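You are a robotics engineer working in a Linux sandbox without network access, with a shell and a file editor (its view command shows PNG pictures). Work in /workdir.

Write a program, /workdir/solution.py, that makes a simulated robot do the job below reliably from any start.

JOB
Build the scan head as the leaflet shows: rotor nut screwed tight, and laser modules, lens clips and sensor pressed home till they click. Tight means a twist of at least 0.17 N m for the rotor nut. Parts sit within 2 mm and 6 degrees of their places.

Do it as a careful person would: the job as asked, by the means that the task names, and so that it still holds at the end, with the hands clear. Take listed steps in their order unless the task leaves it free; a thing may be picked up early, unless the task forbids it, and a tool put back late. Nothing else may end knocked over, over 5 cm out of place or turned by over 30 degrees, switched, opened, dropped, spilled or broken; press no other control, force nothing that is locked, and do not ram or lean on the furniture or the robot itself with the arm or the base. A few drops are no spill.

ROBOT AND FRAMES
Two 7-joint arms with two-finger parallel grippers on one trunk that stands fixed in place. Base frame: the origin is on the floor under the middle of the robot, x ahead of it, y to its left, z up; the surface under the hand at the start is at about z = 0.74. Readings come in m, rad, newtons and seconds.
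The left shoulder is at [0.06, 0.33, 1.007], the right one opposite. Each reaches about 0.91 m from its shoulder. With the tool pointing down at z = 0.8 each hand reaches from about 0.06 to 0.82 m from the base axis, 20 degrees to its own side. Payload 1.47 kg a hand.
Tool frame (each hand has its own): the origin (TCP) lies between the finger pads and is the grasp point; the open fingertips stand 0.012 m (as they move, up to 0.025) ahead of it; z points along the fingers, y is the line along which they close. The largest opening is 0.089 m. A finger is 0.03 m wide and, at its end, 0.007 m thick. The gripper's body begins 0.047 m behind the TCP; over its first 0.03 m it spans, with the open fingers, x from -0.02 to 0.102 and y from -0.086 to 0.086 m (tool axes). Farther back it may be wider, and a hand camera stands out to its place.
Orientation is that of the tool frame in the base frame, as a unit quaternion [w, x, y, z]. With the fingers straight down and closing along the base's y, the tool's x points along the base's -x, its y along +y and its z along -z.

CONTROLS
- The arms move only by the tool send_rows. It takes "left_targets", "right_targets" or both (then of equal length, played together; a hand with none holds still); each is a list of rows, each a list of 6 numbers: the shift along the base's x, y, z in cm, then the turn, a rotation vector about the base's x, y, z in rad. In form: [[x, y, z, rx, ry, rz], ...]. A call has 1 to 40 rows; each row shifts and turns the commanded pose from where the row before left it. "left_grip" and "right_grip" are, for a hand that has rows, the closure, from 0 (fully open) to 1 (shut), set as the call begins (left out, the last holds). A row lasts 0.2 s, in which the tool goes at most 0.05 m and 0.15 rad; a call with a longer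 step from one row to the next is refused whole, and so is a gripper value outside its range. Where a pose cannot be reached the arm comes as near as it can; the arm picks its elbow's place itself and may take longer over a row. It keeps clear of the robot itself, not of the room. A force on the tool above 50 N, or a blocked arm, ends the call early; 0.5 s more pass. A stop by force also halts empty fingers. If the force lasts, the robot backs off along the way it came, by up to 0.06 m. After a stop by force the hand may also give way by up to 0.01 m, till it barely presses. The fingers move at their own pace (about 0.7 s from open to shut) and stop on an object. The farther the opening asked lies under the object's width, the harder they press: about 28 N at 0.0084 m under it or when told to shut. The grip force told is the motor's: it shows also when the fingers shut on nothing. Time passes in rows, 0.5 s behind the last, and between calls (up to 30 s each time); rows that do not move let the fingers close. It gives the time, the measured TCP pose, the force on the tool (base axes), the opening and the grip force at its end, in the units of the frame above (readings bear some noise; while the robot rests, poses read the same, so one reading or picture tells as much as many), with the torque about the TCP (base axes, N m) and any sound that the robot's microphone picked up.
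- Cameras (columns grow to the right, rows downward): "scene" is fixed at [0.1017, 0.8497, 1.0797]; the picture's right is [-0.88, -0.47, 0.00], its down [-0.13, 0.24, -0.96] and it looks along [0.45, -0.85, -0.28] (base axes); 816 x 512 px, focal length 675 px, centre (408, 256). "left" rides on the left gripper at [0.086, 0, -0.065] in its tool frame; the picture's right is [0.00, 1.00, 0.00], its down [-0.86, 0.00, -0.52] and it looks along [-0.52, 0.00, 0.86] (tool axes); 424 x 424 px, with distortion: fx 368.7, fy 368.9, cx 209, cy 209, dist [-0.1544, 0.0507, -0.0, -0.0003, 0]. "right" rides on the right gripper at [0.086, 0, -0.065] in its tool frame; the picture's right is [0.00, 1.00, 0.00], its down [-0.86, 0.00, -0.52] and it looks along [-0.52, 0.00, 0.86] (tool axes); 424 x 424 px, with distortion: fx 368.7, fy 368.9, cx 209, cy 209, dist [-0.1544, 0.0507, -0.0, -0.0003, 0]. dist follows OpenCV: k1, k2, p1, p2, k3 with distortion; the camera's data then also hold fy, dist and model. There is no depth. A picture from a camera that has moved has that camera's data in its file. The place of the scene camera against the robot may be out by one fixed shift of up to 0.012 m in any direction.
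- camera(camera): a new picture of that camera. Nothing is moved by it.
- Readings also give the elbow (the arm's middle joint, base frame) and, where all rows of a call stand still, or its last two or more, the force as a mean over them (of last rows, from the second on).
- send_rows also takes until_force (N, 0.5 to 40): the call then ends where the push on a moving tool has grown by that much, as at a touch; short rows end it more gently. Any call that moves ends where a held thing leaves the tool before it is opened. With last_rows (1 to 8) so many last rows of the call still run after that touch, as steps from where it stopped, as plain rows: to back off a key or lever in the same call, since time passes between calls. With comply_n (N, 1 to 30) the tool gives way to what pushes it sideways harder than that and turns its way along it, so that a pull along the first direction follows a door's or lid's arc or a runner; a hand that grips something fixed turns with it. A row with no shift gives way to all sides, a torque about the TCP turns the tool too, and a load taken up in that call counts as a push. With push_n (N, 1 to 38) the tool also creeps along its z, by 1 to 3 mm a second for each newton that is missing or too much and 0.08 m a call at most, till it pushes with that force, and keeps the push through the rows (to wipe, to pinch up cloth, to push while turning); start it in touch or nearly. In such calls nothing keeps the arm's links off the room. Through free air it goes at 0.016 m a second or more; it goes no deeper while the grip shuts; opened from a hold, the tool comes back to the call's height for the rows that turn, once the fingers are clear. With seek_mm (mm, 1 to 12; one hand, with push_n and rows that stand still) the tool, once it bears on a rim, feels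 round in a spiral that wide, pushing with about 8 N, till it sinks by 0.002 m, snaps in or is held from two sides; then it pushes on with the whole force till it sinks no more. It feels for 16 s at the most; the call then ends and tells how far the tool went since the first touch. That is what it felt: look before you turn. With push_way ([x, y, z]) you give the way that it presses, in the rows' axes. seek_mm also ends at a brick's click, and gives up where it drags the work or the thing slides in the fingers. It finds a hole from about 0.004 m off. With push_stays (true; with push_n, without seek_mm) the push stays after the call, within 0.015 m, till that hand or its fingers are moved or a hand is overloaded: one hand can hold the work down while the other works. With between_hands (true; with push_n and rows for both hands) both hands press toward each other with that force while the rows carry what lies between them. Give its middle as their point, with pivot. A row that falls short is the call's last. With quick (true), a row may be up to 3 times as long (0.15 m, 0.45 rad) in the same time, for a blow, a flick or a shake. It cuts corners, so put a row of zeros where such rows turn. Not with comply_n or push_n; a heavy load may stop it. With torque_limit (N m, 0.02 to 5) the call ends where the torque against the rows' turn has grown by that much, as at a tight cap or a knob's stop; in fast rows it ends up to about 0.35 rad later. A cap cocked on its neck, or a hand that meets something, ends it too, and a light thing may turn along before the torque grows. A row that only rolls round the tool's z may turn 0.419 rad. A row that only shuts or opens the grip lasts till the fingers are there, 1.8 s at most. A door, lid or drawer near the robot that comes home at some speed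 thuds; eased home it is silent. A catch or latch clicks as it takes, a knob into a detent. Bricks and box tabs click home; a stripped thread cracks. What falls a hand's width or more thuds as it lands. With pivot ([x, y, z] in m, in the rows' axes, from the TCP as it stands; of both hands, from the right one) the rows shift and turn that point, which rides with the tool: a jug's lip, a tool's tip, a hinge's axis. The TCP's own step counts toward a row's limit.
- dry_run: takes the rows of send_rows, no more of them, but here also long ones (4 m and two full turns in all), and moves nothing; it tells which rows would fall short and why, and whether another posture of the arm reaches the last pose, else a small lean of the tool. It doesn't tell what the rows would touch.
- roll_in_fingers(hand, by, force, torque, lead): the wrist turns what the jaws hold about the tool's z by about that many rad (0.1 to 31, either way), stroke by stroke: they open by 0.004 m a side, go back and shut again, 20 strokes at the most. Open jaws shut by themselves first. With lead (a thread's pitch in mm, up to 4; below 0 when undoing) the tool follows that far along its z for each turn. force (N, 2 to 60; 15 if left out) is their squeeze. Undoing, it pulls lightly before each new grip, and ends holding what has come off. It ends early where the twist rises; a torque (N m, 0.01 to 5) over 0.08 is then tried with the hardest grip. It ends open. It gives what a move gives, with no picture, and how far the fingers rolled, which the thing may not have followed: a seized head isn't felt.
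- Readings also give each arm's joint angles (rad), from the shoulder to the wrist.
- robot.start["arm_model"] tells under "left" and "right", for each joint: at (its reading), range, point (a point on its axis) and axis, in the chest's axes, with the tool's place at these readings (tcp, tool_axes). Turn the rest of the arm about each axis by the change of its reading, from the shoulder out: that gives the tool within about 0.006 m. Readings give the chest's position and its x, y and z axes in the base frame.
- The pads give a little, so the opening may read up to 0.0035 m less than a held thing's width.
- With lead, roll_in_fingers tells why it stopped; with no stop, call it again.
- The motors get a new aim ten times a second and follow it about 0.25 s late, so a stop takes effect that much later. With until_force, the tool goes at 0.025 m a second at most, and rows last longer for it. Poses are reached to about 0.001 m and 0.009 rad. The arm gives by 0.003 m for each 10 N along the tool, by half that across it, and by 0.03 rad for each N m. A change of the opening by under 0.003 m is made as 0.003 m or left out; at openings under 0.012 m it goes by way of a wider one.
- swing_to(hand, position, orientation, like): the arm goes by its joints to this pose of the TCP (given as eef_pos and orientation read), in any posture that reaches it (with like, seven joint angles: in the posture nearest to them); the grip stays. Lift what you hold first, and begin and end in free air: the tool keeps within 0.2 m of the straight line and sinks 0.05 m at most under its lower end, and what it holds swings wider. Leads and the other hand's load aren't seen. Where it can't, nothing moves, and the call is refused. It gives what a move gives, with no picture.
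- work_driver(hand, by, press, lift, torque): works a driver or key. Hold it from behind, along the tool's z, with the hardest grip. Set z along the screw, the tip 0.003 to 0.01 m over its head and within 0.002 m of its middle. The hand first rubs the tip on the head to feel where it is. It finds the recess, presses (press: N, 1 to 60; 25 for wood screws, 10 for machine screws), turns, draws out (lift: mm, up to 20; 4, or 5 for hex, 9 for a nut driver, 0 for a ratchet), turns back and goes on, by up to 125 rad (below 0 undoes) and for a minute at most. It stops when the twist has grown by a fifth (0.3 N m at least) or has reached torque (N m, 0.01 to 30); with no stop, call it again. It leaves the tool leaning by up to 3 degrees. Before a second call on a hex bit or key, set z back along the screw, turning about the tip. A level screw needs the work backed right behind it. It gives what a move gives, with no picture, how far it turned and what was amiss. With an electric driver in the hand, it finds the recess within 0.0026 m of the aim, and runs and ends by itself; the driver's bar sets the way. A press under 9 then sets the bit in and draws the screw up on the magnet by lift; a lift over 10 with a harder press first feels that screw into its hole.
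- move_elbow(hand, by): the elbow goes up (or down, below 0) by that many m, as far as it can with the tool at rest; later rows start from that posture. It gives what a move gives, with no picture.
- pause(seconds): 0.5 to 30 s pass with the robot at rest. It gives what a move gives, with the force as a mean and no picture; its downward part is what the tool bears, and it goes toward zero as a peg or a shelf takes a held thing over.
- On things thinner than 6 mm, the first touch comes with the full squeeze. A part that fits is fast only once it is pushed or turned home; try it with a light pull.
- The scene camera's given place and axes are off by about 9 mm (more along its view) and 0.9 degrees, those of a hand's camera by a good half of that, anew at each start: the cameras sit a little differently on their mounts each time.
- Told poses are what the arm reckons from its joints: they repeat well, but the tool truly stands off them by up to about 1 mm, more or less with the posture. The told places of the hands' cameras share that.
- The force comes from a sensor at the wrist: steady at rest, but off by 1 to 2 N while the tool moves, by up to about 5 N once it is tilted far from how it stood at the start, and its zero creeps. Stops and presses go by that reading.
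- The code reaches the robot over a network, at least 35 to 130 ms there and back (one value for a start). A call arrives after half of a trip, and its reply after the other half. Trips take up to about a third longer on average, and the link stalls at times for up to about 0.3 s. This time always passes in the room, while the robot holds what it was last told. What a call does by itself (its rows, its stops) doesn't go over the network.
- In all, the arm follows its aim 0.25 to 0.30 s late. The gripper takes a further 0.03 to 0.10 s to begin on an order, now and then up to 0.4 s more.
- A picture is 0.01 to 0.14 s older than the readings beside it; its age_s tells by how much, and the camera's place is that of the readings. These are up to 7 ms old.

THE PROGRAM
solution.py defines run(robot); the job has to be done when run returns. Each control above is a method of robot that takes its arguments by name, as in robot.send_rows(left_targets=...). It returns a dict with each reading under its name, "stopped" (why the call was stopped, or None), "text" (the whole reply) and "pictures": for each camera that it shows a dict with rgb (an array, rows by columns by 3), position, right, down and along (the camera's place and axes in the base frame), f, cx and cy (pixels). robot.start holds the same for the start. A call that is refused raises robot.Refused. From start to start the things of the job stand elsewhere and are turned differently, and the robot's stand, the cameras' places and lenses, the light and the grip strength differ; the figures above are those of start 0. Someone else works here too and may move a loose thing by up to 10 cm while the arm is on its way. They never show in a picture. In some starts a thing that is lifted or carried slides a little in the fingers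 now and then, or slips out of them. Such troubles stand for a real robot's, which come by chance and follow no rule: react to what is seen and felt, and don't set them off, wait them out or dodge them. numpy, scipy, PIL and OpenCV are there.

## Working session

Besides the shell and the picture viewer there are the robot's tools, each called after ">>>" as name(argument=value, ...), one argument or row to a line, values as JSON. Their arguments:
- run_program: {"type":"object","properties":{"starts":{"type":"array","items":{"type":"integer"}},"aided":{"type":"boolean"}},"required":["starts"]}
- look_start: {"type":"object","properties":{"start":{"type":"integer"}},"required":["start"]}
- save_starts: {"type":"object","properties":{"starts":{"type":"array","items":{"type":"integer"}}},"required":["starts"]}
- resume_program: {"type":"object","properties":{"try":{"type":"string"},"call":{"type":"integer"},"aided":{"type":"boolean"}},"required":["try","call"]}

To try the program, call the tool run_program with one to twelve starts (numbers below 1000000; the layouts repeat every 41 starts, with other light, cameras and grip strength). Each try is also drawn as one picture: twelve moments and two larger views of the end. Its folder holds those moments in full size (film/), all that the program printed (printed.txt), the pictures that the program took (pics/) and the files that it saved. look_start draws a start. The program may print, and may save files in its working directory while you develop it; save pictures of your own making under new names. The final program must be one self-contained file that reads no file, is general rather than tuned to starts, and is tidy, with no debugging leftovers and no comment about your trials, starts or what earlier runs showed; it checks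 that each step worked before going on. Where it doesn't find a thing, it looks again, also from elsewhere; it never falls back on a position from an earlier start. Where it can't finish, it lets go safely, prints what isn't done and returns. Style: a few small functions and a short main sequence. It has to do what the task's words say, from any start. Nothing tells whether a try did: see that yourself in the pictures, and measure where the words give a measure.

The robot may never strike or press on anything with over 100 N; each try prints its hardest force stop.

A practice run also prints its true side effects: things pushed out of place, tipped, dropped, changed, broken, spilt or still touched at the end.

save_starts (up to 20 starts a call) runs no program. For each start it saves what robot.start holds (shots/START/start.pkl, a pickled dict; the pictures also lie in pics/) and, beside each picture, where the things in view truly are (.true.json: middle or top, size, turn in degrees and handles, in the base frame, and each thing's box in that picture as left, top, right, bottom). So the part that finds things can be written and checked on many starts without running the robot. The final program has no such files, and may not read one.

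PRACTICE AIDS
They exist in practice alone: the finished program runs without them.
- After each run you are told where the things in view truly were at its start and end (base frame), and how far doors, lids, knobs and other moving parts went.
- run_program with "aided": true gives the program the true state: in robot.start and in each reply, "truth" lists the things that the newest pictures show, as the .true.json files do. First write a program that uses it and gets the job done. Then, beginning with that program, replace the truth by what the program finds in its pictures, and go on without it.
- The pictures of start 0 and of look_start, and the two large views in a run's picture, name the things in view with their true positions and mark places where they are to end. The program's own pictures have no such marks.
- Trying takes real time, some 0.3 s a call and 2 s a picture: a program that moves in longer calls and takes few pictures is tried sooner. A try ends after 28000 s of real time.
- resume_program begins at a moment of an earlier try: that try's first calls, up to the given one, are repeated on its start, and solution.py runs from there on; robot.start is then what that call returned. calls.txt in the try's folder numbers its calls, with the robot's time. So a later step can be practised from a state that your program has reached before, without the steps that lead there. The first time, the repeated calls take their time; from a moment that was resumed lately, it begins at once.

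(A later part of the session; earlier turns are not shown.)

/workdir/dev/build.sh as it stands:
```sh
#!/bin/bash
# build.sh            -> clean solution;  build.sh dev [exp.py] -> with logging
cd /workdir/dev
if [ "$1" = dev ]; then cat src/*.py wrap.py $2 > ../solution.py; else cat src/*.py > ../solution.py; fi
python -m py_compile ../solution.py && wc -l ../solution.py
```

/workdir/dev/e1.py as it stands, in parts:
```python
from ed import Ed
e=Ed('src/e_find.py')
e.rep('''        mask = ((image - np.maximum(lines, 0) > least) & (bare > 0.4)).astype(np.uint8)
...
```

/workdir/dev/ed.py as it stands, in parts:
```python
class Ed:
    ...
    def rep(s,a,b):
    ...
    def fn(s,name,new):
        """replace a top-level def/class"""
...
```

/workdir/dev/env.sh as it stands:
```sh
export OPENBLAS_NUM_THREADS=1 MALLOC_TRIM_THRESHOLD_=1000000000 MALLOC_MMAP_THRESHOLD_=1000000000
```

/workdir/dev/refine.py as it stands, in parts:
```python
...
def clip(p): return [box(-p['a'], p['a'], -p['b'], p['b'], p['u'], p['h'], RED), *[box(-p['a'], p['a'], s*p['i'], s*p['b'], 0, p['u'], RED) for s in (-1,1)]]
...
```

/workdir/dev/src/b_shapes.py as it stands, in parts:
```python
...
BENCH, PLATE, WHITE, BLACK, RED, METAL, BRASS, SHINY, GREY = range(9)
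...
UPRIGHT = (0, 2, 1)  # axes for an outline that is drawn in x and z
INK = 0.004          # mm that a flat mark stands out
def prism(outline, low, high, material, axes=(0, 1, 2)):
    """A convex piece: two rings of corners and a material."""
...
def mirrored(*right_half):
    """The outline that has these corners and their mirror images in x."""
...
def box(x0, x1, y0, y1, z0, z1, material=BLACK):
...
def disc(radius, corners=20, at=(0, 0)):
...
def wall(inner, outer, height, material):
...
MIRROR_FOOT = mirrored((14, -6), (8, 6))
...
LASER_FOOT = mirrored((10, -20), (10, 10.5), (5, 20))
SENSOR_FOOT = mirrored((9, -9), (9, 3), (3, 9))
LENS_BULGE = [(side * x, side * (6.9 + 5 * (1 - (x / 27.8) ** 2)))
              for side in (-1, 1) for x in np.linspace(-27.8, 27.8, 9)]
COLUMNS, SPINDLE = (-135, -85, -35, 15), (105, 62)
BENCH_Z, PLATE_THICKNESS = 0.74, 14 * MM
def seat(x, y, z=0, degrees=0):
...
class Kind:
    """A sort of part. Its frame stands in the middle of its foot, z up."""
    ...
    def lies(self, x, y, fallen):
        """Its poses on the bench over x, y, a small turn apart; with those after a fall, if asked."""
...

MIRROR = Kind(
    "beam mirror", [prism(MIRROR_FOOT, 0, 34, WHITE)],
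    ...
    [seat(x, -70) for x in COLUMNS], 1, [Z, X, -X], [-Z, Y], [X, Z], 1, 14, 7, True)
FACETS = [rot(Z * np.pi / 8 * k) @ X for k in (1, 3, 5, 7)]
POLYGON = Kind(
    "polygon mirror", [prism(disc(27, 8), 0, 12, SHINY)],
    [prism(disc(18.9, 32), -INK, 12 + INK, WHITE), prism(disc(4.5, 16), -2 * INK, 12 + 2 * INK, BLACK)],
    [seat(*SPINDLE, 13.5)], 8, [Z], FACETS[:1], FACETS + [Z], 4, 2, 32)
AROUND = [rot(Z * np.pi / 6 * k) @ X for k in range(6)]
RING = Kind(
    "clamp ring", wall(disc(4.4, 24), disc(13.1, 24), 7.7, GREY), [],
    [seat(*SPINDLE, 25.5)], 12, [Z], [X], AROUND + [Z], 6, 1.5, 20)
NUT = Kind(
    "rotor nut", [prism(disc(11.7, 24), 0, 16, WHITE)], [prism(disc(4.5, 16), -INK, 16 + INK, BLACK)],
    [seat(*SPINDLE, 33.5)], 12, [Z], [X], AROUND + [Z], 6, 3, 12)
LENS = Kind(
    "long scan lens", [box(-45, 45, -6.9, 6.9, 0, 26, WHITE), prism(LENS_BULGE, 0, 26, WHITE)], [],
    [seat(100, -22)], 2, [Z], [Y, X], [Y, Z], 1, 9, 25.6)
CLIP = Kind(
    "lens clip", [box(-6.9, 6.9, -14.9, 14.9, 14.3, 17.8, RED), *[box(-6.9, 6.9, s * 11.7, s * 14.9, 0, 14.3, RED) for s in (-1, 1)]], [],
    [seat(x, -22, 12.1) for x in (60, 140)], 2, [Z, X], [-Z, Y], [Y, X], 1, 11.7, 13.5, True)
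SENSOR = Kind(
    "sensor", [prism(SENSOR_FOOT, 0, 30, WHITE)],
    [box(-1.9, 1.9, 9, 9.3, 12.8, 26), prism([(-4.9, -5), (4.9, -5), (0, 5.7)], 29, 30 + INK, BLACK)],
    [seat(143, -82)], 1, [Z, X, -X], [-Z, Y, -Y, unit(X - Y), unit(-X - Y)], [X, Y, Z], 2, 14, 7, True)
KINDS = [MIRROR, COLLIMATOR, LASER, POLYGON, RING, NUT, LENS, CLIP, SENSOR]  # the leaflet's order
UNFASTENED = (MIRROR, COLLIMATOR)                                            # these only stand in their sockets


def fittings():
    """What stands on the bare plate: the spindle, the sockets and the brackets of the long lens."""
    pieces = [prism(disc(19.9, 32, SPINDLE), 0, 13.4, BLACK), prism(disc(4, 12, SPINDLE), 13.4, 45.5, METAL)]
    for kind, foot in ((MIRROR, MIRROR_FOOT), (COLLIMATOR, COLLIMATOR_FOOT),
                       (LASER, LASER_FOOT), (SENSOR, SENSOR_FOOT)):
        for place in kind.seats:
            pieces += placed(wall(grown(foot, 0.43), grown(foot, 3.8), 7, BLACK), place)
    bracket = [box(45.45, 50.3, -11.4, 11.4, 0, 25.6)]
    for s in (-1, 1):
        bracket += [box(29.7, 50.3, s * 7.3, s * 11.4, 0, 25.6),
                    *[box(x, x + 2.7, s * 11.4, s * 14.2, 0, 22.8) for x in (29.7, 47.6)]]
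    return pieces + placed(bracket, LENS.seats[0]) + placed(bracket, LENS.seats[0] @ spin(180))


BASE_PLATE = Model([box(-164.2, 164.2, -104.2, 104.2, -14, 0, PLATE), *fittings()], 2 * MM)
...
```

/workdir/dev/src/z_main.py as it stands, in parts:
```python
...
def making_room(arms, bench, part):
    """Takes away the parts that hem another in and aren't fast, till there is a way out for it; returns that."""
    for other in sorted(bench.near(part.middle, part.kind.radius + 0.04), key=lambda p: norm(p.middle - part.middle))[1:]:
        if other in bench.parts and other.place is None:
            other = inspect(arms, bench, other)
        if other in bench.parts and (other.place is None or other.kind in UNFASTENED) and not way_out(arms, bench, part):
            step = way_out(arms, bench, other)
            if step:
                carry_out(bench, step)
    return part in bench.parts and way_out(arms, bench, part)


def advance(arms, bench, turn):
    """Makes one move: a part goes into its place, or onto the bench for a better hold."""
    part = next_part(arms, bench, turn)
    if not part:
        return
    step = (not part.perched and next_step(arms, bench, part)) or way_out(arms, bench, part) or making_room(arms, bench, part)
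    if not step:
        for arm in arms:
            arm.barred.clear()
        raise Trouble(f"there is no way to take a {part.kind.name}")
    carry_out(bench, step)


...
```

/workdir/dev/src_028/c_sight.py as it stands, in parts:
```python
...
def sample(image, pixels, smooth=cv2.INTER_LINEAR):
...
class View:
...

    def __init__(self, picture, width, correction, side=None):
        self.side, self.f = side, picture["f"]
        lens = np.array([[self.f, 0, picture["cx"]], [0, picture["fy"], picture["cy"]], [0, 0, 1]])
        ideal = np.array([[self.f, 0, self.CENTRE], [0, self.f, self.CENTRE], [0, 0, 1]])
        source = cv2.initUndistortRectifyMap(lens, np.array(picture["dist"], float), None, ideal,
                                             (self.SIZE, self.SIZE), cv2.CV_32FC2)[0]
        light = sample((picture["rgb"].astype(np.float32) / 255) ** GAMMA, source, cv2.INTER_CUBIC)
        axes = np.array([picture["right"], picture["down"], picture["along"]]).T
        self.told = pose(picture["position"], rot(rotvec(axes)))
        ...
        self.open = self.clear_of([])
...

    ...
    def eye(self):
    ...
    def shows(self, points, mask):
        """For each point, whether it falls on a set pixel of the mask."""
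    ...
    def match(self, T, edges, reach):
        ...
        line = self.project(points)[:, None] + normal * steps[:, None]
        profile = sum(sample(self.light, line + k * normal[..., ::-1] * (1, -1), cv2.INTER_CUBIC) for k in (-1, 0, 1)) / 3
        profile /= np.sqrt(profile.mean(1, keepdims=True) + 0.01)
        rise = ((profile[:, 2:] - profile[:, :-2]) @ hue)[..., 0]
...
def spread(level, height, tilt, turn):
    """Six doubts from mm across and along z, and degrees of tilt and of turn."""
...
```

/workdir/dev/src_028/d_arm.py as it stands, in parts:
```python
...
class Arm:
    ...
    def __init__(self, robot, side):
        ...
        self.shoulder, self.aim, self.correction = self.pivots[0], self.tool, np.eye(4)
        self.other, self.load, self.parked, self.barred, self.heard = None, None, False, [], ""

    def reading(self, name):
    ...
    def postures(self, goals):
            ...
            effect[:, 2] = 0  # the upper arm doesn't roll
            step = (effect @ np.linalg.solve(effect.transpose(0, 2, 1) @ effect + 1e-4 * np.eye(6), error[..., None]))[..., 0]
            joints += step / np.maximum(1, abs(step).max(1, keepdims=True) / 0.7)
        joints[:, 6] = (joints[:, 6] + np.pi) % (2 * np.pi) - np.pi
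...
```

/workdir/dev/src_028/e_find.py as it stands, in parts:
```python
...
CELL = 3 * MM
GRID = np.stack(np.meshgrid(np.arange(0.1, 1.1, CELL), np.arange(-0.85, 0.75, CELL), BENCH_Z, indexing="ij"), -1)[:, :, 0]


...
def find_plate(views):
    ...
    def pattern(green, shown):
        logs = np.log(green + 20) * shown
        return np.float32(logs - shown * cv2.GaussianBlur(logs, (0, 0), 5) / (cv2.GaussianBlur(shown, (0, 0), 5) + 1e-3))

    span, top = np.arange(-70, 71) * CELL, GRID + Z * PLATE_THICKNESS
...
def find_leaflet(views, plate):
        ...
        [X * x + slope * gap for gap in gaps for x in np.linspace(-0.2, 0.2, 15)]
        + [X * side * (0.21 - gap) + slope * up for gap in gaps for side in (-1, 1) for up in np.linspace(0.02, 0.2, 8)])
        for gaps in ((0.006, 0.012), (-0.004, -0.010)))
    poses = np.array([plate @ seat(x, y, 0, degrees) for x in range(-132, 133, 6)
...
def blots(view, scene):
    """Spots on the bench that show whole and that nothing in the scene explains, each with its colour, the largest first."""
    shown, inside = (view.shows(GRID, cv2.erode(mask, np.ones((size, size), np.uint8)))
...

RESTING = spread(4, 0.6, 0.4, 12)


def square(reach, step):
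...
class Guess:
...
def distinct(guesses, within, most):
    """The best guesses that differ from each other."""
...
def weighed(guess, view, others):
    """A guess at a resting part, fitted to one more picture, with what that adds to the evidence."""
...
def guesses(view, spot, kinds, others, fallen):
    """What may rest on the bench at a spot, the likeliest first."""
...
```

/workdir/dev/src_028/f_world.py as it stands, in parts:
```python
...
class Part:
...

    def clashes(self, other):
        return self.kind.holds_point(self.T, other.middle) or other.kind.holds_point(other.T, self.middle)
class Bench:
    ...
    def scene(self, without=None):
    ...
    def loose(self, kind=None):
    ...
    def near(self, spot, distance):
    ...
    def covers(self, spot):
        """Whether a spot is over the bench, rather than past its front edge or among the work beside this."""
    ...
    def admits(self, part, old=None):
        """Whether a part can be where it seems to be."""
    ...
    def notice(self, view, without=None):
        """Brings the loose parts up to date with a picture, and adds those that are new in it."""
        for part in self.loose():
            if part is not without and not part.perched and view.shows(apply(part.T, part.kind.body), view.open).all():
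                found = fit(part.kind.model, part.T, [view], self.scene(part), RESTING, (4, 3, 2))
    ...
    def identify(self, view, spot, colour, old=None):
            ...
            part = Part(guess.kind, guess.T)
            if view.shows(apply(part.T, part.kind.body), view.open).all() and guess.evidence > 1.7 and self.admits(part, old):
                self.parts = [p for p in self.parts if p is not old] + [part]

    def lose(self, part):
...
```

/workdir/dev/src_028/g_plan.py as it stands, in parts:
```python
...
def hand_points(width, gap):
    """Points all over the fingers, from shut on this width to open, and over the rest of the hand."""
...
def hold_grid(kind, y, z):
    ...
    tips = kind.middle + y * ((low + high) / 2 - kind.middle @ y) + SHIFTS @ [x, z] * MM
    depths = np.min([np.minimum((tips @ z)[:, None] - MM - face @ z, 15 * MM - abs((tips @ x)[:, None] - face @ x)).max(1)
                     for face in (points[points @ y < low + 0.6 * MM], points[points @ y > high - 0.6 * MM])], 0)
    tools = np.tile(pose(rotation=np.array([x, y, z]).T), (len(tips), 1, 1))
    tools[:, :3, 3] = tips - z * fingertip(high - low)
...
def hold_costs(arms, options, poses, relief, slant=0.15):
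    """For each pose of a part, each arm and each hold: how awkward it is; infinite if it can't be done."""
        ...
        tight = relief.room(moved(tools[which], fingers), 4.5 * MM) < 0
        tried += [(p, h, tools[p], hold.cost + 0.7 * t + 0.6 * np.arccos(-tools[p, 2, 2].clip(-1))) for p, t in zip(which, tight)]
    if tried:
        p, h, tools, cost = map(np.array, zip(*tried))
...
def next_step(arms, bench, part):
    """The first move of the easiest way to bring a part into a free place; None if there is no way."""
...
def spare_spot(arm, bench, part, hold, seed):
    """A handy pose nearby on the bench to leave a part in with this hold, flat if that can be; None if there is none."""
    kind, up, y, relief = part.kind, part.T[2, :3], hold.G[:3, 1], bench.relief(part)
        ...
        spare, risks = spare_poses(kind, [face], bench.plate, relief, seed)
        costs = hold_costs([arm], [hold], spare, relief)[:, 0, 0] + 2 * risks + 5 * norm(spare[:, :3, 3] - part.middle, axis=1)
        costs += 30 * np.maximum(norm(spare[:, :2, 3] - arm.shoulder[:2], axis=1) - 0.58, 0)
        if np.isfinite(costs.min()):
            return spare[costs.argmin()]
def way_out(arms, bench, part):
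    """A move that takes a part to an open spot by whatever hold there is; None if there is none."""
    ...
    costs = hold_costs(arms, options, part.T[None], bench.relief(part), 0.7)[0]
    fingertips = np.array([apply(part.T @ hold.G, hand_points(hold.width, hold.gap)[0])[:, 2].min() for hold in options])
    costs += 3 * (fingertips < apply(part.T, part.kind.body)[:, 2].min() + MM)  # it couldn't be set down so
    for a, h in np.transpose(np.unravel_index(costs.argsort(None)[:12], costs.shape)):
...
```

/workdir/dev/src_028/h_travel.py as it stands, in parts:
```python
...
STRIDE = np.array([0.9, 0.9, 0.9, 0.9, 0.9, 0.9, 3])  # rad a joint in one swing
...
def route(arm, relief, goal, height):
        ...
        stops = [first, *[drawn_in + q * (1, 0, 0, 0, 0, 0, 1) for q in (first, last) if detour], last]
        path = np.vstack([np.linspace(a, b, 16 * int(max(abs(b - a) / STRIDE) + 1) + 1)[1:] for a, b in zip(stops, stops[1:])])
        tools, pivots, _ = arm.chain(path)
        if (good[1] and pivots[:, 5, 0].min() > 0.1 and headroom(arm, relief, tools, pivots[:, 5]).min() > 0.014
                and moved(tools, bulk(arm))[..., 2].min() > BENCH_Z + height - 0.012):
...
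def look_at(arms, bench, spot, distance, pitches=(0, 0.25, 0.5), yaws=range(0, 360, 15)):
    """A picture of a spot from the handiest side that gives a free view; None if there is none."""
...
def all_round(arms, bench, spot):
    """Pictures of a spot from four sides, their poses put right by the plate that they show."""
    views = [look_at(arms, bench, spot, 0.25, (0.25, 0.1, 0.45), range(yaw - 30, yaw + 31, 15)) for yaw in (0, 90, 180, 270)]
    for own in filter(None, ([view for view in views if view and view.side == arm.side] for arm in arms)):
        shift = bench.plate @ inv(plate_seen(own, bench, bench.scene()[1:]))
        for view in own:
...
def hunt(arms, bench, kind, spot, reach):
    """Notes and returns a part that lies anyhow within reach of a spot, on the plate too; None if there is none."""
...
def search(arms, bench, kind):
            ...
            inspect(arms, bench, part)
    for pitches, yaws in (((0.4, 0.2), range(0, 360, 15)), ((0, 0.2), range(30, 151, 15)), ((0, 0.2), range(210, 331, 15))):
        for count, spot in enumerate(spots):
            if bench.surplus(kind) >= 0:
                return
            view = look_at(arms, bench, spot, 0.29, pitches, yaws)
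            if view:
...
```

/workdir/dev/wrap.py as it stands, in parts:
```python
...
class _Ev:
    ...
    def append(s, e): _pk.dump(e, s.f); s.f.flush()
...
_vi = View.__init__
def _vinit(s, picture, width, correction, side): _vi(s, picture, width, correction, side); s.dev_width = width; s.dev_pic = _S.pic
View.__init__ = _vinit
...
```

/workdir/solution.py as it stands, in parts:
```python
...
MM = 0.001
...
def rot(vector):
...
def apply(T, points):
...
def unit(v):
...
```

```bash
cd /workdir/dev; . ./env.sh; rm -rf src_029; cp -r src src_029; cat > /tmp/e.py <<'E'
from ed import Ed
import re
b=Ed('src/b_shapes.py')
i,j=b.t.index('MIRROR = Kind('),b.t.index('KINDS = [')
b.rep(b.t[i:j],'''FACETS = [rot(Z * np.pi / 8 * k) @ X for k in (1, 3, 5, 7)]
AROUND = [rot(Z * np.pi / 6 * k) @ X for k in range(6)]
MIRROR = Kind(
    "beam mirror", solids=[prism(MIRROR_FOOT, 0, 34, WHITE)],
    marks=[box(-10.9, 10.9, -5, -2.8, 34, 34.5), box(-10.7, 10.7, -6.4, -6, 10.7, 31.1),
           box(-9.2, 9.2, -6.4 - INK, -6, 12.2, 29.6, METAL),
           *[prism(disc(2.3, 8, (x, 24.5)), 6, 6.6, BLACK, UPRIGHT) for x in (-4, 4)]],
    seats=[seat(x, 45, 0, 45) for x in COLUMNS], folds=1,
    rests=[Z], falls=[-Z, Y, -Y, X, -X, unit(2 * X - Y), unit(-2 * X - Y)],
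    grips=[Y, X, Z], fitting=1, bare=17, entry=7)
COLLIMATOR = Kind(
    "collimator lens",
    solids=[prism(mirrored((12, 0), (12, 31.2), (11.2, 32)), -6, 6, BLACK, UPRIGHT),
            *[prism(disc(8.9, 16, (0, 22)), s * 6, s * 6.9, METAL, UPRIGHT) for s in (-1, 1)]], marks=[],
    seats=[seat(x, -10) for x in COLUMNS], folds=2, rests=[Z], falls=[-Z, Y, X],
    grips=[X, Y, Z], fitting=1, bare=16, entry=7)
LASER = Kind(
    "laser module", solids=[prism(LASER_FOOT, 0, 30, RED), prism(disc(4, 16, (0, 20)), 20, 22.8, RED, UPRIGHT)],
    marks=[box(-7.9, 7.9, -15.1, 6.8, 29, 30 + INK, WHITE),
           prism([(-7.2, -7), (7.2, -7), (0, 5.8)], 29, 30 + 2 * INK, BLACK),
           prism(disc(4, 16, (0, 20)), 22.8, 22.8 + INK, BRASS, UPRIGHT),
           prism(disc(2, 8, (0, 20)), 22, 22.8 + 2 * INK, BLACK, UPRIGHT)],
    seats=[seat(x, -70) for x in COLUMNS], folds=1, rests=[Z, X, -X], falls=[-Z, Y],
    grips=[X, Z], fitting=1, bare=14, entry=7, clicks=True)
POLYGON = Kind(
    "polygon mirror", solids=[prism(disc(27, 8), 0, 12, SHINY)],
    marks=[prism(disc(18.9, 32), -INK, 12 + INK, WHITE), prism(disc(4.5, 16), -2 * INK, 12 + 2 * INK, BLACK)],
    seats=[seat(*SPINDLE, 13.5)], folds=8, rests=[Z], falls=FACETS[:1],
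    grips=FACETS + [Z], fitting=4, bare=2, entry=32)
RING = Kind(
    "clamp ring", solids=wall(disc(4.4, 24), disc(13.1, 24), 7.7, GREY), marks=[],
    seats=[seat(*SPINDLE, 25.5)], folds=12, rests=[Z], falls=[X],
    grips=AROUND + [Z], fitting=6, bare=1.5, entry=20)
NUT = Kind(
    "rotor nut", solids=[prism(disc(11.7, 24), 0, 16, WHITE)], marks=[prism(disc(4.5, 16), -INK, 16 + INK, BLACK)],
    seats=[seat(*SPINDLE, 33.5)], folds=12, rests=[Z], falls=[X],
    grips=AROUND + [Z], fitting=6, bare=3, entry=12)
LENS = Kind(
    "long scan lens", solids=[box(-45, 45, -6.9, 6.9, 0, 26, WHITE), prism(LENS_BULGE, 0, 26, WHITE)], marks=[],
    seats=[seat(100, -22)], folds=2, rests=[Z], falls=[Y, X],
    grips=[Y, Z], fitting=1, bare=9, entry=25.6)
CLIP = Kind(
    "lens clip", solids=[box(-6.9, 6.9, -14.9, 14.9, 14.3, 17.8, RED),
                         *[box(-6.9, 6.9, s * 11.7, s * 14.9, 0, 14.3, RED) for s in (-1, 1)]], marks=[],
    seats=[seat(x, -22, 12.1) for x in (60, 140)], folds=2, rests=[Z, X], falls=[-Z, Y],
    grips=[Y, X], fitting=1, bare=11.7, entry=13.5, clicks=True)
SENSOR = Kind(
    "sensor", solids=[prism(SENSOR_FOOT, 0, 30, WHITE)],
    marks=[box(-1.9, 1.9, 9, 9.3, 12.8, 26), prism([(-4.9, -5), (4.9, -5), (0, 5.7)], 29, 30 + INK, BLACK)],
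    seats=[seat(143, -82)], folds=1, rests=[Z, X, -X], falls=[-Z, Y, -Y, unit(X - Y), unit(-X - Y)],
    grips=[X, Y, Z], fitting=2, bare=14, entry=7, clicks=True)
''')
Ed('src/c_sight.py').rep('correction, side=None)','correction, side)').rep(
'''        profile = sum(sample(self.light, line + k * normal[..., ::-1] * (1, -1), cv2.INTER_CUBIC) for k in (-1, 0, 1)) / 3
''','''        along = normal[..., ::-1] * (1, -1)
        profile = sum(sample(self.light, line + k * along, cv2.INTER_CUBIC) for k in (-1, 0, 1)) / 3
''')
Ed('src/d_arm.py').rep('''            step = (effect @ np.linalg.solve(effect.transpose(0, 2, 1) @ effect + 1e-4 * np.eye(6), error[..., None]))[..., 0]
''','''            damped = effect.transpose(0, 2, 1) @ effect + 1e-4 * np.eye(6)
            step = (effect @ np.linalg.solve(damped, error[..., None]))[..., 0]
''').rep('''        self.other, self.load, self.parked, self.barred, self.heard = None, None, False, [], ""
''','''        self.other, self.load, self.parked, self.heard = None, None, False, ""
        self.barred = []  # postures that have just failed
''')
Ed('src/e_find.py').rep('''GRID = np.stack(np.meshgrid(np.arange(0.1, 1.1, CELL), np.arange(-0.85, 0.75, CELL), BENCH_Z, indexing="ij"), -1)[:, :, 0]
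''','''GRID = np.stack(  # spots all over the bench
    np.meshgrid(np.arange(0.1, 1.1, CELL), np.arange(-0.85, 0.75, CELL), BENCH_Z, indexing="ij"), -1)[:, :, 0]
''').rep('''        return np.float32(logs - shown * cv2.GaussianBlur(logs, (0, 0), 5) / (cv2.GaussianBlur(shown, (0, 0), 5) + 1e-3))
''','''        around = cv2.GaussianBlur(logs, (0, 0), 5) / (cv2.GaussianBlur(shown, (0, 0), 5) + 1e-3)
        return np.float32(logs - shown * around)
''').rep('''        + [X * side * (0.21 - gap) + slope * up for gap in gaps for side in (-1, 1) for up in np.linspace(0.02, 0.2, 8)])
''','''        + [X * s * (0.21 - gap) + slope * up for gap in gaps for s in (-1, 1) for up in np.linspace(0.02, 0.2, 8)])
''').rep('''Spots on the bench that show whole and that nothing in the scene explains, each with its colour, the largest first.''',
'''Spots on the bench that show whole and that the scene doesn't explain, with their colours; the largest first.''')
Ed('src/f_world.py').rep('''            if view.shows(apply(part.T, part.kind.body), view.open).all() and guess.evidence > 1.7 and self.admits(part, old):
''','''            if part.whole_in(view) and guess.evidence > SURE and self.admits(part, old):
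''').rep('''not part.perched and view.shows(apply(part.T, part.kind.body), view.open).all():''','''not part.perched and part.whole_in(view):''').rep(
'''    def clashes(self, other):''','''    def whole_in(self, view):
        return view.shows(apply(self.T, self.kind.body), view.open).all()

    def clashes(self, other):''')
Ed('src/e_find.py').rep('''RESTING = spread(4, 0.6, 0.4, 12)
''','''RESTING = spread(4, 0.6, 0.4, 12)
SURE = 1.7  # evidence from which a guess is believed
''')
Ed('src/g_plan.py').rep('''    depths = np.min([np.minimum((tips @ z)[:, None] - MM - face @ z, 15 * MM - abs((tips @ x)[:, None] - face @ x)).max(1)
                     for face in (points[points @ y < low + 0.6 * MM], points[points @ y > high - 0.6 * MM])], 0)
''','''    ahead, aside = (tips @ z)[:, None], (tips @ x)[:, None]
    depths = np.min([np.minimum(ahead - MM - face @ z, 15 * MM - abs(aside - face @ x)).max(1)
                     for face in (points[points @ y < low + 0.6 * MM], points[points @ y > high - 0.6 * MM])], 0)
''').rep('''        tried += [(p, h, tools[p], hold.cost + 0.7 * t + 0.6 * np.arccos(-tools[p, 2, 2].clip(-1))) for p, t in zip(which, tight)]
''','''        lean = np.arccos(-tools[which, 2, 2].clip(-1))
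        tried += [(p, h, tools[p], cost) for p, cost in zip(which, hold.cost + 0.7 * tight + 0.6 * lean)]
''').rep('''A handy pose nearby on the bench to leave a part in with this hold, flat if that can be; None if there is none.''',
'''A handy pose on the bench to leave a part in with this hold, flat if that can be; None if there is none.''').rep(
'''        costs = hold_costs([arm], [hold], spare, relief)[:, 0, 0] + 2 * risks + 5 * norm(spare[:, :3, 3] - part.middle, axis=1)
''','''        costs = hold_costs([arm], [hold], spare, relief)[:, 0, 0] + 2 * risks
        costs += 5 * norm(spare[:, :3, 3] - part.middle, axis=1)
''').rep('''    fingertips = np.array([apply(part.T @ hold.G, hand_points(hold.width, hold.gap)[0])[:, 2].min() for hold in options])
''','''    fingertips = np.array([apply(part.T @ h.G, hand_points(h.width, h.gap)[0])[:, 2].min() for h in options])
''')
h=Ed('src/h_travel.py').rep('''        path = np.vstack([np.linspace(a, b, 16 * int(max(abs(b - a) / STRIDE) + 1) + 1)[1:] for a, b in zip(stops, stops[1:])])
''','''        path = np.vstack([np.linspace(a, b, 16 * int(max(abs(b - a) / STRIDE) + 1) + 1)[1:]
                          for a, b in zip(stops, stops[1:])])
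''').rep('''    views = [look_at(arms, bench, spot, 0.25, (0.25, 0.1, 0.45), range(yaw - 30, yaw + 31, 15)) for yaw in (0, 90, 180, 270)]
''','''    views = [look_at(arms, bench, spot, 0.25, (0.25, 0.1, 0.45), range(yaw - 30, yaw + 31, 15))
             for yaw in (0, 90, 180, 270)]
''').rep('''    for pitches, yaws in (((0.4, 0.2), range(0, 360, 15)), ((0, 0.2), range(30, 151, 15)), ((0, 0.2), range(210, 331, 15))):
''','''    for pitches, first, last in (((0.4, 0.2), 0, 345), ((0, 0.2), 30, 150), ((0, 0.2), 210, 330)):
''').rep('''view = look_at(arms, bench, spot, 0.29, pitches, yaws)''','''view = look_at(arms, bench, spot, 0.29, pitches, range(first, last + 1, 15))''')
h.fn('inspect','''
def reconsidered(ranked, part, view, others):
    """Guesses at a part, weighed with one more picture; with fresh ones as long as none convinces."""
    ranked = distinct([weighed(guess, view, others) for guess in ranked], 4 * MM, 4)
    for kinds, enough in (([part.kind], SURE), ([k for k in KINDS if k.colour == part.kind.colour], 3)):
        if not ranked or ranked[0].evidence < enough:
            noted = weighed(Guess(part.kind, part.T, 0), view, others)
            ranked = distinct([noted, *guesses(view, part.middle, kinds, others, True)], 4 * MM, 4)
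    return ranked


def close_look(arms, bench, part):
    """The likeliest guess at a part from close by, and from more sides if in doubt; also the last picture."""
    top = np.degrees(np.arctan2(part.T[1, 2], part.T[0, 2]))  # one that lies tells most from the side of its top
    ranked, views = [], []
    for turns, distance in (([180], 0.19), ([0], 0.19), ([90, 270], 0.21), ([45, 135, 225, 315], 0.28)):
        yaws = top + np.add.outer(turns, range(-40, 41, 20)).ravel()
        view = look_at(arms, bench, part.middle, distance, (0, 0.2, 0.45), yaws)
        if view:
            views.append(view)
            ranked = reconsidered(ranked, part, view, bench.scene(part))
            lead = [guess.evidence for guess in ranked] + [0]
            if lead[0] > max(lead[1] + 0.9, SURE) or (lead[0] < 0.5 and len(views) > 1):
                break
    return (ranked[0], views[-1]) if views else (None, None)


def inspect(arms, bench, part):
    """Settles what a loose part is and how it lies. Returns it; None if it is gone."""
    if part.perched:
        bench.lose(part)
        part = hunt(arms, bench, part.kind, part.middle, 0.025)
        if not part or part.perched:
            return part
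    best, view = close_look(arms, bench, part)
    there = best and best.evidence > SURE and bench.covers(apply(best.T, best.kind.middle))
    if there:
        part.kind, part.T = best.kind, best.T
        bench.parts = [p for p in bench.parts if p is part or p.place is not None or not p.clashes(part)]
    else:
        bench.lose(part)
    if view:
        bench.notice(view, part)
    return part if there else None
''')
Ed('src/z_main.py').rep('''    for other in sorted(bench.near(part.middle, part.kind.radius + 0.04), key=lambda p: norm(p.middle - part.middle))[1:]:
        if other in bench.parts and other.place is None:
            other = inspect(arms, bench, other)
        if other in bench.parts and (other.place is None or other.kind in UNFASTENED) and not way_out(arms, bench, part):
''','''    around = sorted(bench.near(part.middle, part.kind.radius + 0.04), key=lambda p: norm(p.middle - part.middle))
    for other in around[1:]:
        if other in bench.loose():
            other = inspect(arms, bench, other)
        movable = other in bench.parts and (other.place is None or other.kind in UNFASTENED)
        if movable and not way_out(arms, bench, part):
''').rep('''    step = (not part.perched and next_step(arms, bench, part)) or way_out(arms, bench, part) or making_room(arms, bench, part)
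''','''    step = None if part.perched else next_step(arms, bench, part)
    step = step or way_out(arms, bench, part) or making_room(arms, bench, part)
''')
E
PYTHONPATH=. python /tmp/e.py && ./build.sh && awk 'length>120' ../solution.py; sed -i 's/inv(f\[.told.\])@f\[.cam.\])/inv(f["told"])@f["cam"],None)/; s/a\[.correction.\])/a["correction"],e["side"])/' lib.py; grep -n "View(" lib.py t44.py t3[12].py | cut -c1-170; cat /tmp/plan_all.txt
```

```text
1589 ../solution.py
lib.py:31:    v=View(p,f['width'],inv(f["told"])@f["cam"],None); return v,[(MODELS[n],T) for n,T in f['others']]
lib.py:36:    return View(e['pic'],a['width'],a["correction"],e["side"]), e['truth']
t44.py:16:        others=[(MODELS[n],T) for n,T in f['others']]; mk=lambda e: View(e['pic'],e['arm'][0]['width'],e['arm'][0]['correction'])
t31.py:16:        v=View(c['pic'],f['width'],inv(f['told'])@f['cam'])
024_start26 ['none', 'lase:yzz', 'lase:yzz', 'lase:yyzz', 'lase:yzz', 'lens:zz', 'lens:zz', 'sens:Xzz'] 82
```

```bash
cd /workdir/dev; . ./env.sh; pkill -f t16.py; ./build.sh dev; rm -rf src_030; cp -r src src_030
```

```text
1715 ../solution.py
```

>>> run_program(
  starts=[60,61,62,63,64,65,66,67],
  aided=true,
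)

```text
start 60: the program ran to its end; ended at 2831 s after 1238 calls; force stops 0; side effects: none; picture: runs/030_start60/film.png
truly, at the start (base frame, m): collimator lens middle [0.361, 0.082, 0.756], turned 21.0 degrees; beam mirror middle [0.383, 0.317, 0.757], turned 15.0 degrees; collimator lens middle [0.724, -0.013, 0.756], turned -109.0 degrees; beam mirror middle [0.457, 0.232, 0.757], turned 86.0 degrees; collimator lens middle [0.406, 0.238, 0.756], turned -170.0 degrees; beam mirror middle [0.539, 0.282, 0.757], turned 113.0 degrees; collimator lens middle [0.504, 0.225, 0.756], turned -87.0 degrees; beam mirror middle [0.475, 0.306, 0.757], turned -66.0 degrees; polygon mirror middle [0.521, -0.301, 0.746], turned -64.0 degrees; clamp ring middle [0.672, -0.219, 0.744], turned -46.0 degrees; long scan lens middle [0.62, -0.334, 0.753], turned 53.0 degrees; laser module middle [0.32, 0.193, 0.75], turned -94.0 degrees; laser module middle [0.699, 0.156, 0.75], turned -147.0 degrees; laser module middle [0.692, 0.254, 0.75], turned 125.0 degrees; laser module middle [0.595, 0.27, 0.75], turned -23.0 degrees; rotor nut middle [0.702, -0.169, 0.748], turned 142.0 degrees
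truly, at the end (base frame, m): collimator lens middle [0.498, 0.024, 0.77], turned -97.0 degrees; beam mirror middle [0.54, -0.082, 0.771], turned -52.0 degrees; collimator lens middle [0.486, -0.075, 0.77], turned 83.0 degrees; beam mirror middle [0.558, 0.067, 0.771], turned -52.0 degrees; collimator lens middle [0.492, -0.026, 0.77], turned 83.0 degrees; beam mirror middle [0.552, 0.017, 0.771], turned -52.0 degrees; collimator lens middle [0.503, 0.074, 0.77], turned 83.0 degrees; beam mirror middle [0.546, -0.032, 0.771], turned -52.0 degrees; polygon mirror middle [0.547, -0.173, 0.774], turned 172.0 degrees; clamp ring middle [0.547, -0.173, 0.784], turned 68.0 degrees; long scan lens middle [0.62, -0.334, 0.753], turned 53.0 degrees; laser module middle [0.44, 0.031, 0.769], turned -96.0 degrees; laser module middle [0.445, 0.081, 0.77], turned -97.0 degrees; laser module middle [0.428, -0.068, 0.769], turned -97.0 degrees; laser module middle [0.434, -0.019, 0.769], turned -97.0 degrees; rotor nut middle [0.561, -0.126, 0.762], turned 169.0 degrees
Stopped: a rotor nut was not found. Not put in: rotor nut, long scan lens, lens clip, lens clip, sensor
seated [4, 4, 4, 1, 1, 0, 0, 0, 0] real 2488

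start 61: the program ran to its end; ended at 1426 s after 596 calls; force stops 0; side effects: none; picture: runs/030_start61/film.png
truly, at the start (base frame, m): collimator lens middle [0.762, 0.351, 0.756], turned 119.0 degrees; beam mirror middle [0.788, 0.19, 0.757], turned -82.0 degrees; collimator lens middle [0.741, 0.312, 0.756], turned -13.0 degrees; beam mirror middle [0.645, 0.203, 0.757], turned -44.0 degrees; collimator lens middle [0.517, 0.235, 0.756], turned -37.0 degrees; beam mirror middle [0.744, 0.084, 0.757], turned -47.0 degrees; collimator lens middle [0.739, 0.184, 0.756], turned 125.0 degrees; beam mirror middle [0.755, -0.07, 0.757], turned -66.0 degrees; polygon mirror middle [0.608, -0.256, 0.746], turned 116.0 degrees; clamp ring middle [0.496, -0.266, 0.744], turned -13.0 degrees; long scan lens middle [0.8, -0.311, 0.753], turned -88.0 degrees; laser module middle [0.447, 0.227, 0.75], turned 155.0 degrees; laser module middle [0.45, 0.138, 0.75], turned -59.0 degrees; laser module middle [0.564, 0.232, 0.75], turned 95.0 degrees; laser module middle [0.622, 0.259, 0.75], turned -173.0 degrees; rotor nut middle [0.599, -0.328, 0.748], turned 163.0 degrees
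truly, at the end (base frame, m): collimator lens middle [0.59, -0.035, 0.77], turned 90.0 degrees; beam mirror middle [0.645, 0.065, 0.771], turned -45.0 degrees; collimator lens middle [0.59, 0.015, 0.77], turned 90.0 degrees; beam mirror middle [0.645, 0.115, 0.771], turned -45.0 degrees; collimator lens middle [0.59, 0.065, 0.77], turned 90.0 degrees; beam mirror middle [0.645, 0.015, 0.771], turned -45.0 degrees; collimator lens middle [0.59, 0.115, 0.77], turned -89.0 degrees; beam mirror middle [0.645, -0.035, 0.771], turned -45.0 degrees; polygon mirror middle [0.662, -0.125, 0.774], turned 180.0 degrees; clamp ring middle [0.662, -0.125, 0.784], turned 104.0 degrees; long scan lens middle [0.8, -0.311, 0.753], turned -88.0 degrees; laser module middle [0.531, -0.035, 0.769], turned -90.0 degrees; laser module middle [0.531, 0.115, 0.769], turned -90.0 degrees; laser module middle [0.531, 0.065, 0.769], turned -90.0 degrees; laser module middle [0.531, 0.015, 0.769], turned -90.0 degrees; rotor nut middle [0.662, -0.125, 0.796], turned -99.0 degrees
Stopped: a long scan lens could not be put in. Not put in: long scan lens, lens clip, lens clip, sensor
seated [4, 4, 4, 1, 1, 1, 0, 0, 0] real 1530

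start 62: the program ran to its end; ended at 2093 s after 857 calls; force stops 0; side effects: none; picture: runs/030_start62/film.png
truly, at the start (base frame, m): collimator lens middle [0.544, 0.08, 0.756], turned 23.0 degrees; beam mirror middle [0.505, 0.202, 0.757], turned 144.0 degrees; collimator lens middle [0.702, -0.052, 0.756], turned 84.0 degrees; beam mirror middle [0.396, -0.121, 0.757], turned 28.0 degrees; collimator lens middle [0.4, -0.036, 0.756], turned 10.0 degrees; beam mirror middle [0.703, 0.051, 0.757], turned 163.0 degrees; collimator lens middle [0.383, 0.037, 0.756], turned -114.0 degrees; beam mirror middle [0.578, 0.198, 0.757], turned 18.0 degrees; polygon mirror middle [0.668, -0.33, 0.746], turned 178.0 degrees; clamp ring middle [0.392, -0.175, 0.744], turned 16.0 degrees; long scan lens middle [0.477, -0.443, 0.753], turned 18.0 degrees; laser module middle [0.383, 0.273, 0.75], turned -76.0 degrees; laser module middle [0.431, 0.108, 0.75], turned -99.0 degrees; laser module middle [0.693, 0.111, 0.75], turned 19.0 degrees; laser module middle [0.649, 0.219, 0.75], turned 179.0 degrees; rotor nut middle [0.491, -0.358, 0.748], turned 133.0 degrees
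truly, at the end (base frame, m): collimator lens middle [0.54, 0.015, 0.77], turned -90.0 degrees; beam mirror middle [0.595, -0.085, 0.771], turned -44.0 degrees; collimator lens middle [0.54, -0.035, 0.77], turned -91.0 degrees; beam mirror middle [0.595, -0.135, 0.771], turned -45.0 degrees; collimator lens middle [0.54, -0.085, 0.77], turned -90.0 degrees; beam mirror middle [0.595, 0.015, 0.771], turned -45.0 degrees; collimator lens middle [0.54, -0.135, 0.77], turned 90.0 degrees; beam mirror middle [0.595, -0.035, 0.771], turned -45.0 degrees; polygon mirror middle [0.612, -0.225, 0.774], turned 90.0 degrees; clamp ring middle [0.612, -0.225, 0.784], turned 137.0 degrees; long scan lens middle [0.527, -0.22, 0.767], turned -90.0 degrees; laser module middle [0.481, -0.135, 0.769], turned -90.0 degrees; laser module middle [0.482, 0.015, 0.769], turned -90.0 degrees; laser module middle [0.481, -0.085, 0.77], turned -90.0 degrees; laser module middle [0.482, -0.035, 0.769], turned -90.0 degrees; rotor nut middle [0.612, -0.225, 0.796], turned -126.0 degrees
seated [4, 4, 4, 1, 1, 1, 1, 2, 1] real 1964

start 63: the program ran to its end; ended at 2060 s after 911 calls; force stops 0; side effects: none; picture: runs/030_start63/film.png
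truly, at the start (base frame, m): collimator lens middle [0.326, 0.064, 0.756], turned 110.0 degrees; beam mirror middle [0.485, 0.127, 0.757], turned -119.0 degrees; collimator lens middle [0.532, 0.162, 0.756], turned -126.0 degrees; beam mirror middle [0.351, -0.172, 0.757], turned -131.0 degrees; collimator lens middle [0.604, 0.181, 0.756], turned 115.0 degrees; beam mirror middle [0.397, 0.232, 0.757], turned -151.0 degrees; collimator lens middle [0.671, -0.091, 0.756], turned -67.0 degrees; beam mirror middle [0.644, 0.243, 0.757], turned -13.0 degrees; polygon mirror middle [0.338, -0.105, 0.746], turned 154.0 degrees; clamp ring middle [0.652, -0.187, 0.744], turned -81.0 degrees; long scan lens middle [0.695, -0.415, 0.753], turned -129.0 degrees; laser module middle [0.397, 0.085, 0.75], turned -18.0 degrees; laser module middle [0.63, 0.099, 0.75], turned -158.0 degrees; laser module middle [0.421, 0.161, 0.75], turned -88.0 degrees; laser module middle [0.694, 0.157, 0.75], turned -175.0 degrees; rotor nut middle [0.652, -0.506, 0.748], turned -138.0 degrees
truly, at the end (base frame, m): collimator lens middle [0.49, 0.015, 0.77], turned -90.0 degrees; beam mirror middle [0.545, 0.015, 0.771], turned -45.0 degrees; collimator lens middle [0.49, -0.035, 0.77], turned 90.0 degrees; beam mirror middle [0.545, -0.135, 0.771], turned -45.0 degrees; collimator lens middle [0.49, -0.135, 0.77], turned -90.0 degrees; beam mirror middle [0.545, -0.035, 0.771], turned -45.0 degrees; collimator lens middle [0.49, -0.085, 0.77], turned 90.0 degrees; beam mirror middle [0.545, -0.085, 0.771], turned -45.0 degrees; polygon mirror middle [0.562, -0.225, 0.774], turned 45.0 degrees; clamp ring middle [0.562, -0.225, 0.784], turned -6.0 degrees; long scan lens middle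 [0.478, -0.22, 0.767], turned 90.0 degrees; laser module middle [0.432, 0.015, 0.769], turned -89.0 degrees; laser module middle [0.432, -0.085, 0.769], turned -90.0 degrees; laser module middle [0.432, -0.035, 0.769], turned -90.0 degrees; laser module middle [0.432, -0.135, 0.769], turned -90.0 degrees; rotor nut middle [0.562, -0.225, 0.796], turned -45.0 degrees
seated [4, 4, 4, 1, 1, 1, 1, 2, 1] real 1962

start 64: the program ran to its end; ended at 1830 s after 790 calls; force stops 0; side effects: none; picture: runs/030_start64/film.png
truly, at the start (base frame, m): collimator lens middle [0.505, 0.239, 0.756], turned -26.0 degrees; beam mirror middle [0.359, 0.317, 0.757], turned -157.0 degrees; collimator lens middle [0.364, 0.373, 0.756], turned 135.0 degrees; beam mirror middle [0.64, 0.142, 0.757], turned 102.0 degrees; collimator lens middle [0.334, 0.011, 0.756], turned -78.0 degrees; beam mirror middle [0.58, 0.363, 0.757], turned 55.0 degrees; collimator lens middle [0.54, 0.281, 0.756], turned -124.0 degrees; beam mirror middle [0.357, 0.193, 0.757], turned -151.0 degrees; polygon mirror middle [0.578, -0.28, 0.746], turned 8.0 degrees; clamp ring middle [0.532, -0.171, 0.744], turned -104.0 degrees; long scan lens middle [0.386, -0.3, 0.753], turned 124.0 degrees; laser module middle [0.396, 0.25, 0.75], turned -7.0 degrees; laser module middle [0.426, 0.305, 0.75], turned 160.0 degrees; laser module middle [0.664, 0.205, 0.75], turned -61.0 degrees; laser module middle [0.654, 0.329, 0.75], turned -94.0 degrees; rotor nut middle [0.648, -0.228, 0.748], turned -131.0 degrees
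truly, at the end (base frame, m): collimator lens middle [0.49, 0.165, 0.77], turned 90.0 degrees; beam mirror middle [0.544, 0.065, 0.771], turned -45.0 degrees; collimator lens middle [0.49, 0.065, 0.77], turned -90.0 degrees; beam mirror middle [0.545, 0.165, 0.771], turned -45.0 degrees; collimator lens middle [0.489, 0.015, 0.77], turned 90.0 degrees; beam mirror middle [0.544, 0.015, 0.771], turned -45.0 degrees; collimator lens middle [0.49, 0.115, 0.77], turned 90.0 degrees; beam mirror middle [0.545, 0.115, 0.771], turned -45.0 degrees; polygon mirror middle [0.561, -0.075, 0.774], turned -135.0 degrees; clamp ring middle [0.561, -0.075, 0.784], turned -4.0 degrees; long scan lens middle [0.477, -0.07, 0.767], turned -90.0 degrees; laser module middle [0.431, 0.115, 0.769], turned -90.0 degrees; laser module middle [0.431, 0.065, 0.769], turned -89.0 degrees; laser module middle [0.431, 0.165, 0.769], turned -90.0 degrees; laser module middle [0.431, 0.015, 0.769], turned -90.0 degrees; rotor nut middle [0.561, -0.075, 0.796], turned -28.0 degrees
seated [4, 4, 4, 1, 1, 1, 1, 2, 1] real 1828

start 65: the program ran to its end; ended at 1676 s after 759 calls; force stops 0; side effects: none; picture: runs/030_start65/film.png
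truly, at the start (base frame, m): collimator lens middle [0.58, 0.251, 0.756], turned -6.0 degrees; beam mirror middle [0.655, 0.301, 0.757], turned 56.0 degrees; collimator lens middle [0.804, 0.14, 0.756], turned 103.0 degrees; collimator lens middle [0.455, 0.024, 0.756], turned 172.0 degrees; beam mirror middle [0.539, 0.188, 0.757], turned -78.0 degrees; collimator lens middle [0.818, 0.219, 0.756], turned -15.0 degrees; beam mirror middle [0.776, 0.099, 0.757], turned 3.0 degrees; polygon mirror middle [0.633, -0.264, 0.746], turned -89.0 degrees; clamp ring middle [0.708, -0.252, 0.744], turned -176.0 degrees; long scan lens middle [0.551, -0.25, 0.753], turned 70.0 degrees; laser module middle [0.896, 0.228, 0.75], turned 43.0 degrees; laser module middle [0.431, 0.107, 0.75], turned -9.0 degrees; laser module middle [0.729, 0.332, 0.75], turned -136.0 degrees; laser module middle [0.489, 0.209, 0.75], turned 91.0 degrees; rotor nut middle [0.755, -0.336, 0.748], turned 10.0 degrees; lens clip middle [0.739, -0.166, 0.747], turned -152.0 degrees
truly, at the end (base frame, m): collimator lens middle [0.59, 0.065, 0.77], turned 90.0 degrees; beam mirror middle [0.645, 0.015, 0.771], turned -45.0 degrees; collimator lens middle [0.59, 0.115, 0.77], turned -90.0 degrees; beam mirror middle [0.645, -0.035, 0.771], turned -45.0 degrees; collimator lens middle [0.59, 0.015, 0.77], turned -90.0 degrees; beam mirror middle [0.645, 0.115, 0.771], turned -45.0 degrees; collimator lens middle [0.59, -0.035, 0.77], turned 90.0 degrees; beam mirror middle [0.645, 0.065, 0.771], turned -45.0 degrees; polygon mirror middle [0.662, -0.124, 0.774], turned 135.0 degrees; clamp ring middle [0.662, -0.124, 0.784], turned -145.0 degrees; long scan lens middle [0.578, -0.119, 0.767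], turned -90.0 degrees; laser module middle [0.532, -0.035, 0.769], turned -90.0 degrees; laser module middle [0.531, 0.115, 0.77], turned -90.0 degrees; laser module middle [0.532, 0.015, 0.769], turned -90.0 degrees; laser module middle [0.532, 0.065, 0.769], turned -90.0 degrees; rotor nut middle [0.662, -0.125, 0.796], turned 21.0 degrees
seated [4, 4, 4, 1, 1, 1, 1, 2, 1] real 1478

start 66: the program ran to its end; ended at 1890 s after 799 calls; force stops 0; side effects: none; picture: runs/030_start66/film.png
truly, at the start (base frame, m): collimator lens middle [0.778, 0.371, 0.756], turned 88.0 degrees; beam mirror middle [0.54, 0.234, 0.757], turned 159.0 degrees; collimator lens middle [0.449, 0.114, 0.756], turned 12.0 degrees; beam mirror middle [0.741, 0.21, 0.757], turned 99.0 degrees; collimator lens middle [0.664, 0.324, 0.756], turned -105.0 degrees; beam mirror middle [0.811, 0.301, 0.757], turned 57.0 degrees; collimator lens middle [0.576, 0.287, 0.756], turned 114.0 degrees; beam mirror middle [0.663, 0.364, 0.757], turned -159.0 degrees; polygon mirror middle [0.738, -0.366, 0.746], turned -174.0 degrees; clamp ring middle [0.429, -0.07, 0.744], turned -129.0 degrees; long scan lens middle [0.7, -0.26, 0.753], turned -166.0 degrees; laser module middle [0.691, 0.247, 0.75], turned -84.0 degrees; laser module middle [0.553, 0.369, 0.75], turned -152.0 degrees; laser module middle [0.515, 0.283, 0.75], turned -155.0 degrees; laser module middle [0.8, 0.105, 0.75], turned -170.0 degrees; rotor nut middle [0.49, -0.246, 0.748], turned 121.0 degrees
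truly, at the end (base frame, m): collimator lens middle [0.589, 0.015, 0.77], turned -90.0 degrees; beam mirror middle [0.645, 0.164, 0.771], turned -45.0 degrees; collimator lens middle [0.59, 0.114, 0.77], turned -90.0 degrees; beam mirror middle [0.645, 0.114, 0.771], turned -45.0 degrees; collimator lens middle [0.59, 0.065, 0.77], turned 90.0 degrees; beam mirror middle [0.644, 0.015, 0.771], turned -45.0 degrees; collimator lens middle [0.59, 0.165, 0.77], turned -90.0 degrees; beam mirror middle [0.645, 0.064, 0.771], turned -45.0 degrees; polygon mirror middle [0.661, -0.076, 0.774], turned 135.0 degrees; clamp ring middle [0.661, -0.075, 0.784], turned -8.0 degrees; long scan lens middle [0.577, -0.071, 0.767], turned 90.0 degrees; laser module middle [0.532, 0.165, 0.769], turned -90.0 degrees; laser module middle [0.531, 0.065, 0.769], turned -90.0 degrees; laser module middle [0.531, 0.115, 0.769], turned -90.0 degrees; laser module middle [0.531, 0.015, 0.769], turned -90.0 degrees; rotor nut middle [0.661, -0.076, 0.796], turned -132.0 degrees
seated [4, 4, 4, 1, 1, 1, 1, 2, 1] real 1694

start 67: the program ran to its end; ended at 1543 s after 679 calls; force stops 0; side effects: none; picture: runs/030_start67/film.png
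truly, at the start (base frame, m): collimator lens middle [0.563, 0.182, 0.756], turned 74.0 degrees; beam mirror middle [0.44, 0.249, 0.757], turned -137.0 degrees; collimator lens middle [0.557, 0.271, 0.756], turned -59.0 degrees; beam mirror middle [0.54, 0.227, 0.757], turned 120.0 degrees; collimator lens middle [0.692, 0.218, 0.756], turned 3.0 degrees; beam mirror middle [0.703, 0.164, 0.757], turned 176.0 degrees; collimator lens middle [0.68, 0.282, 0.756], turned -54.0 degrees; beam mirror middle [0.371, 0.171, 0.757], turned 35.0 degrees; polygon mirror middle [0.7, -0.328, 0.746], turned -103.0 degrees; clamp ring middle [0.435, -0.385, 0.744], turned -70.0 degrees; long scan lens middle [0.465, -0.235, 0.753], turned -164.0 degrees; laser module middle [0.533, 0.326, 0.75], turned -9.0 degrees; laser module middle [0.4, 0.09, 0.75], turned -130.0 degrees; laser module middle [0.737, 0.324, 0.75], turned 138.0 degrees; laser module middle [0.64, 0.213, 0.75], turned 84.0 degrees; rotor nut middle [0.547, -0.35, 0.748], turned 85.0 degrees
truly, at the end (base frame, m): collimator lens middle [0.54, 0.115, 0.77], turned -90.0 degrees; beam mirror middle [0.595, -0.035, 0.771], turned -45.0 degrees; collimator lens middle [0.54, 0.015, 0.77], turned 90.0 degrees; beam mirror middle [0.595, 0.065, 0.771], turned -45.0 degrees; collimator lens middle [0.54, 0.065, 0.77], turned -90.0 degrees; beam mirror middle [0.595, 0.116, 0.771], turned -45.0 degrees; collimator lens middle [0.54, -0.035, 0.77], turned 90.0 degrees; beam mirror middle [0.595, 0.015, 0.771], turned -45.0 degrees; polygon mirror middle [0.612, -0.125, 0.774], turned 135.0 degrees; clamp ring middle [0.612, -0.124, 0.784], turned 30.0 degrees; long scan lens middle [0.528, -0.12, 0.767],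 turned 90.0 degrees; laser module middle [0.482, 0.065, 0.769], turned -90.0 degrees; laser module middle [0.481, 0.115, 0.769], turned -90.0 degrees; laser module middle [0.482, 0.015, 0.769], turned -90.0 degrees; laser module middle [0.482, -0.035, 0.769], turned -90.0 degrees; rotor nut middle [0.612, -0.125, 0.796], turned 177.0 degrees
seated [4, 4, 4, 1, 1, 1, 1, 2, 1] real 1384
```

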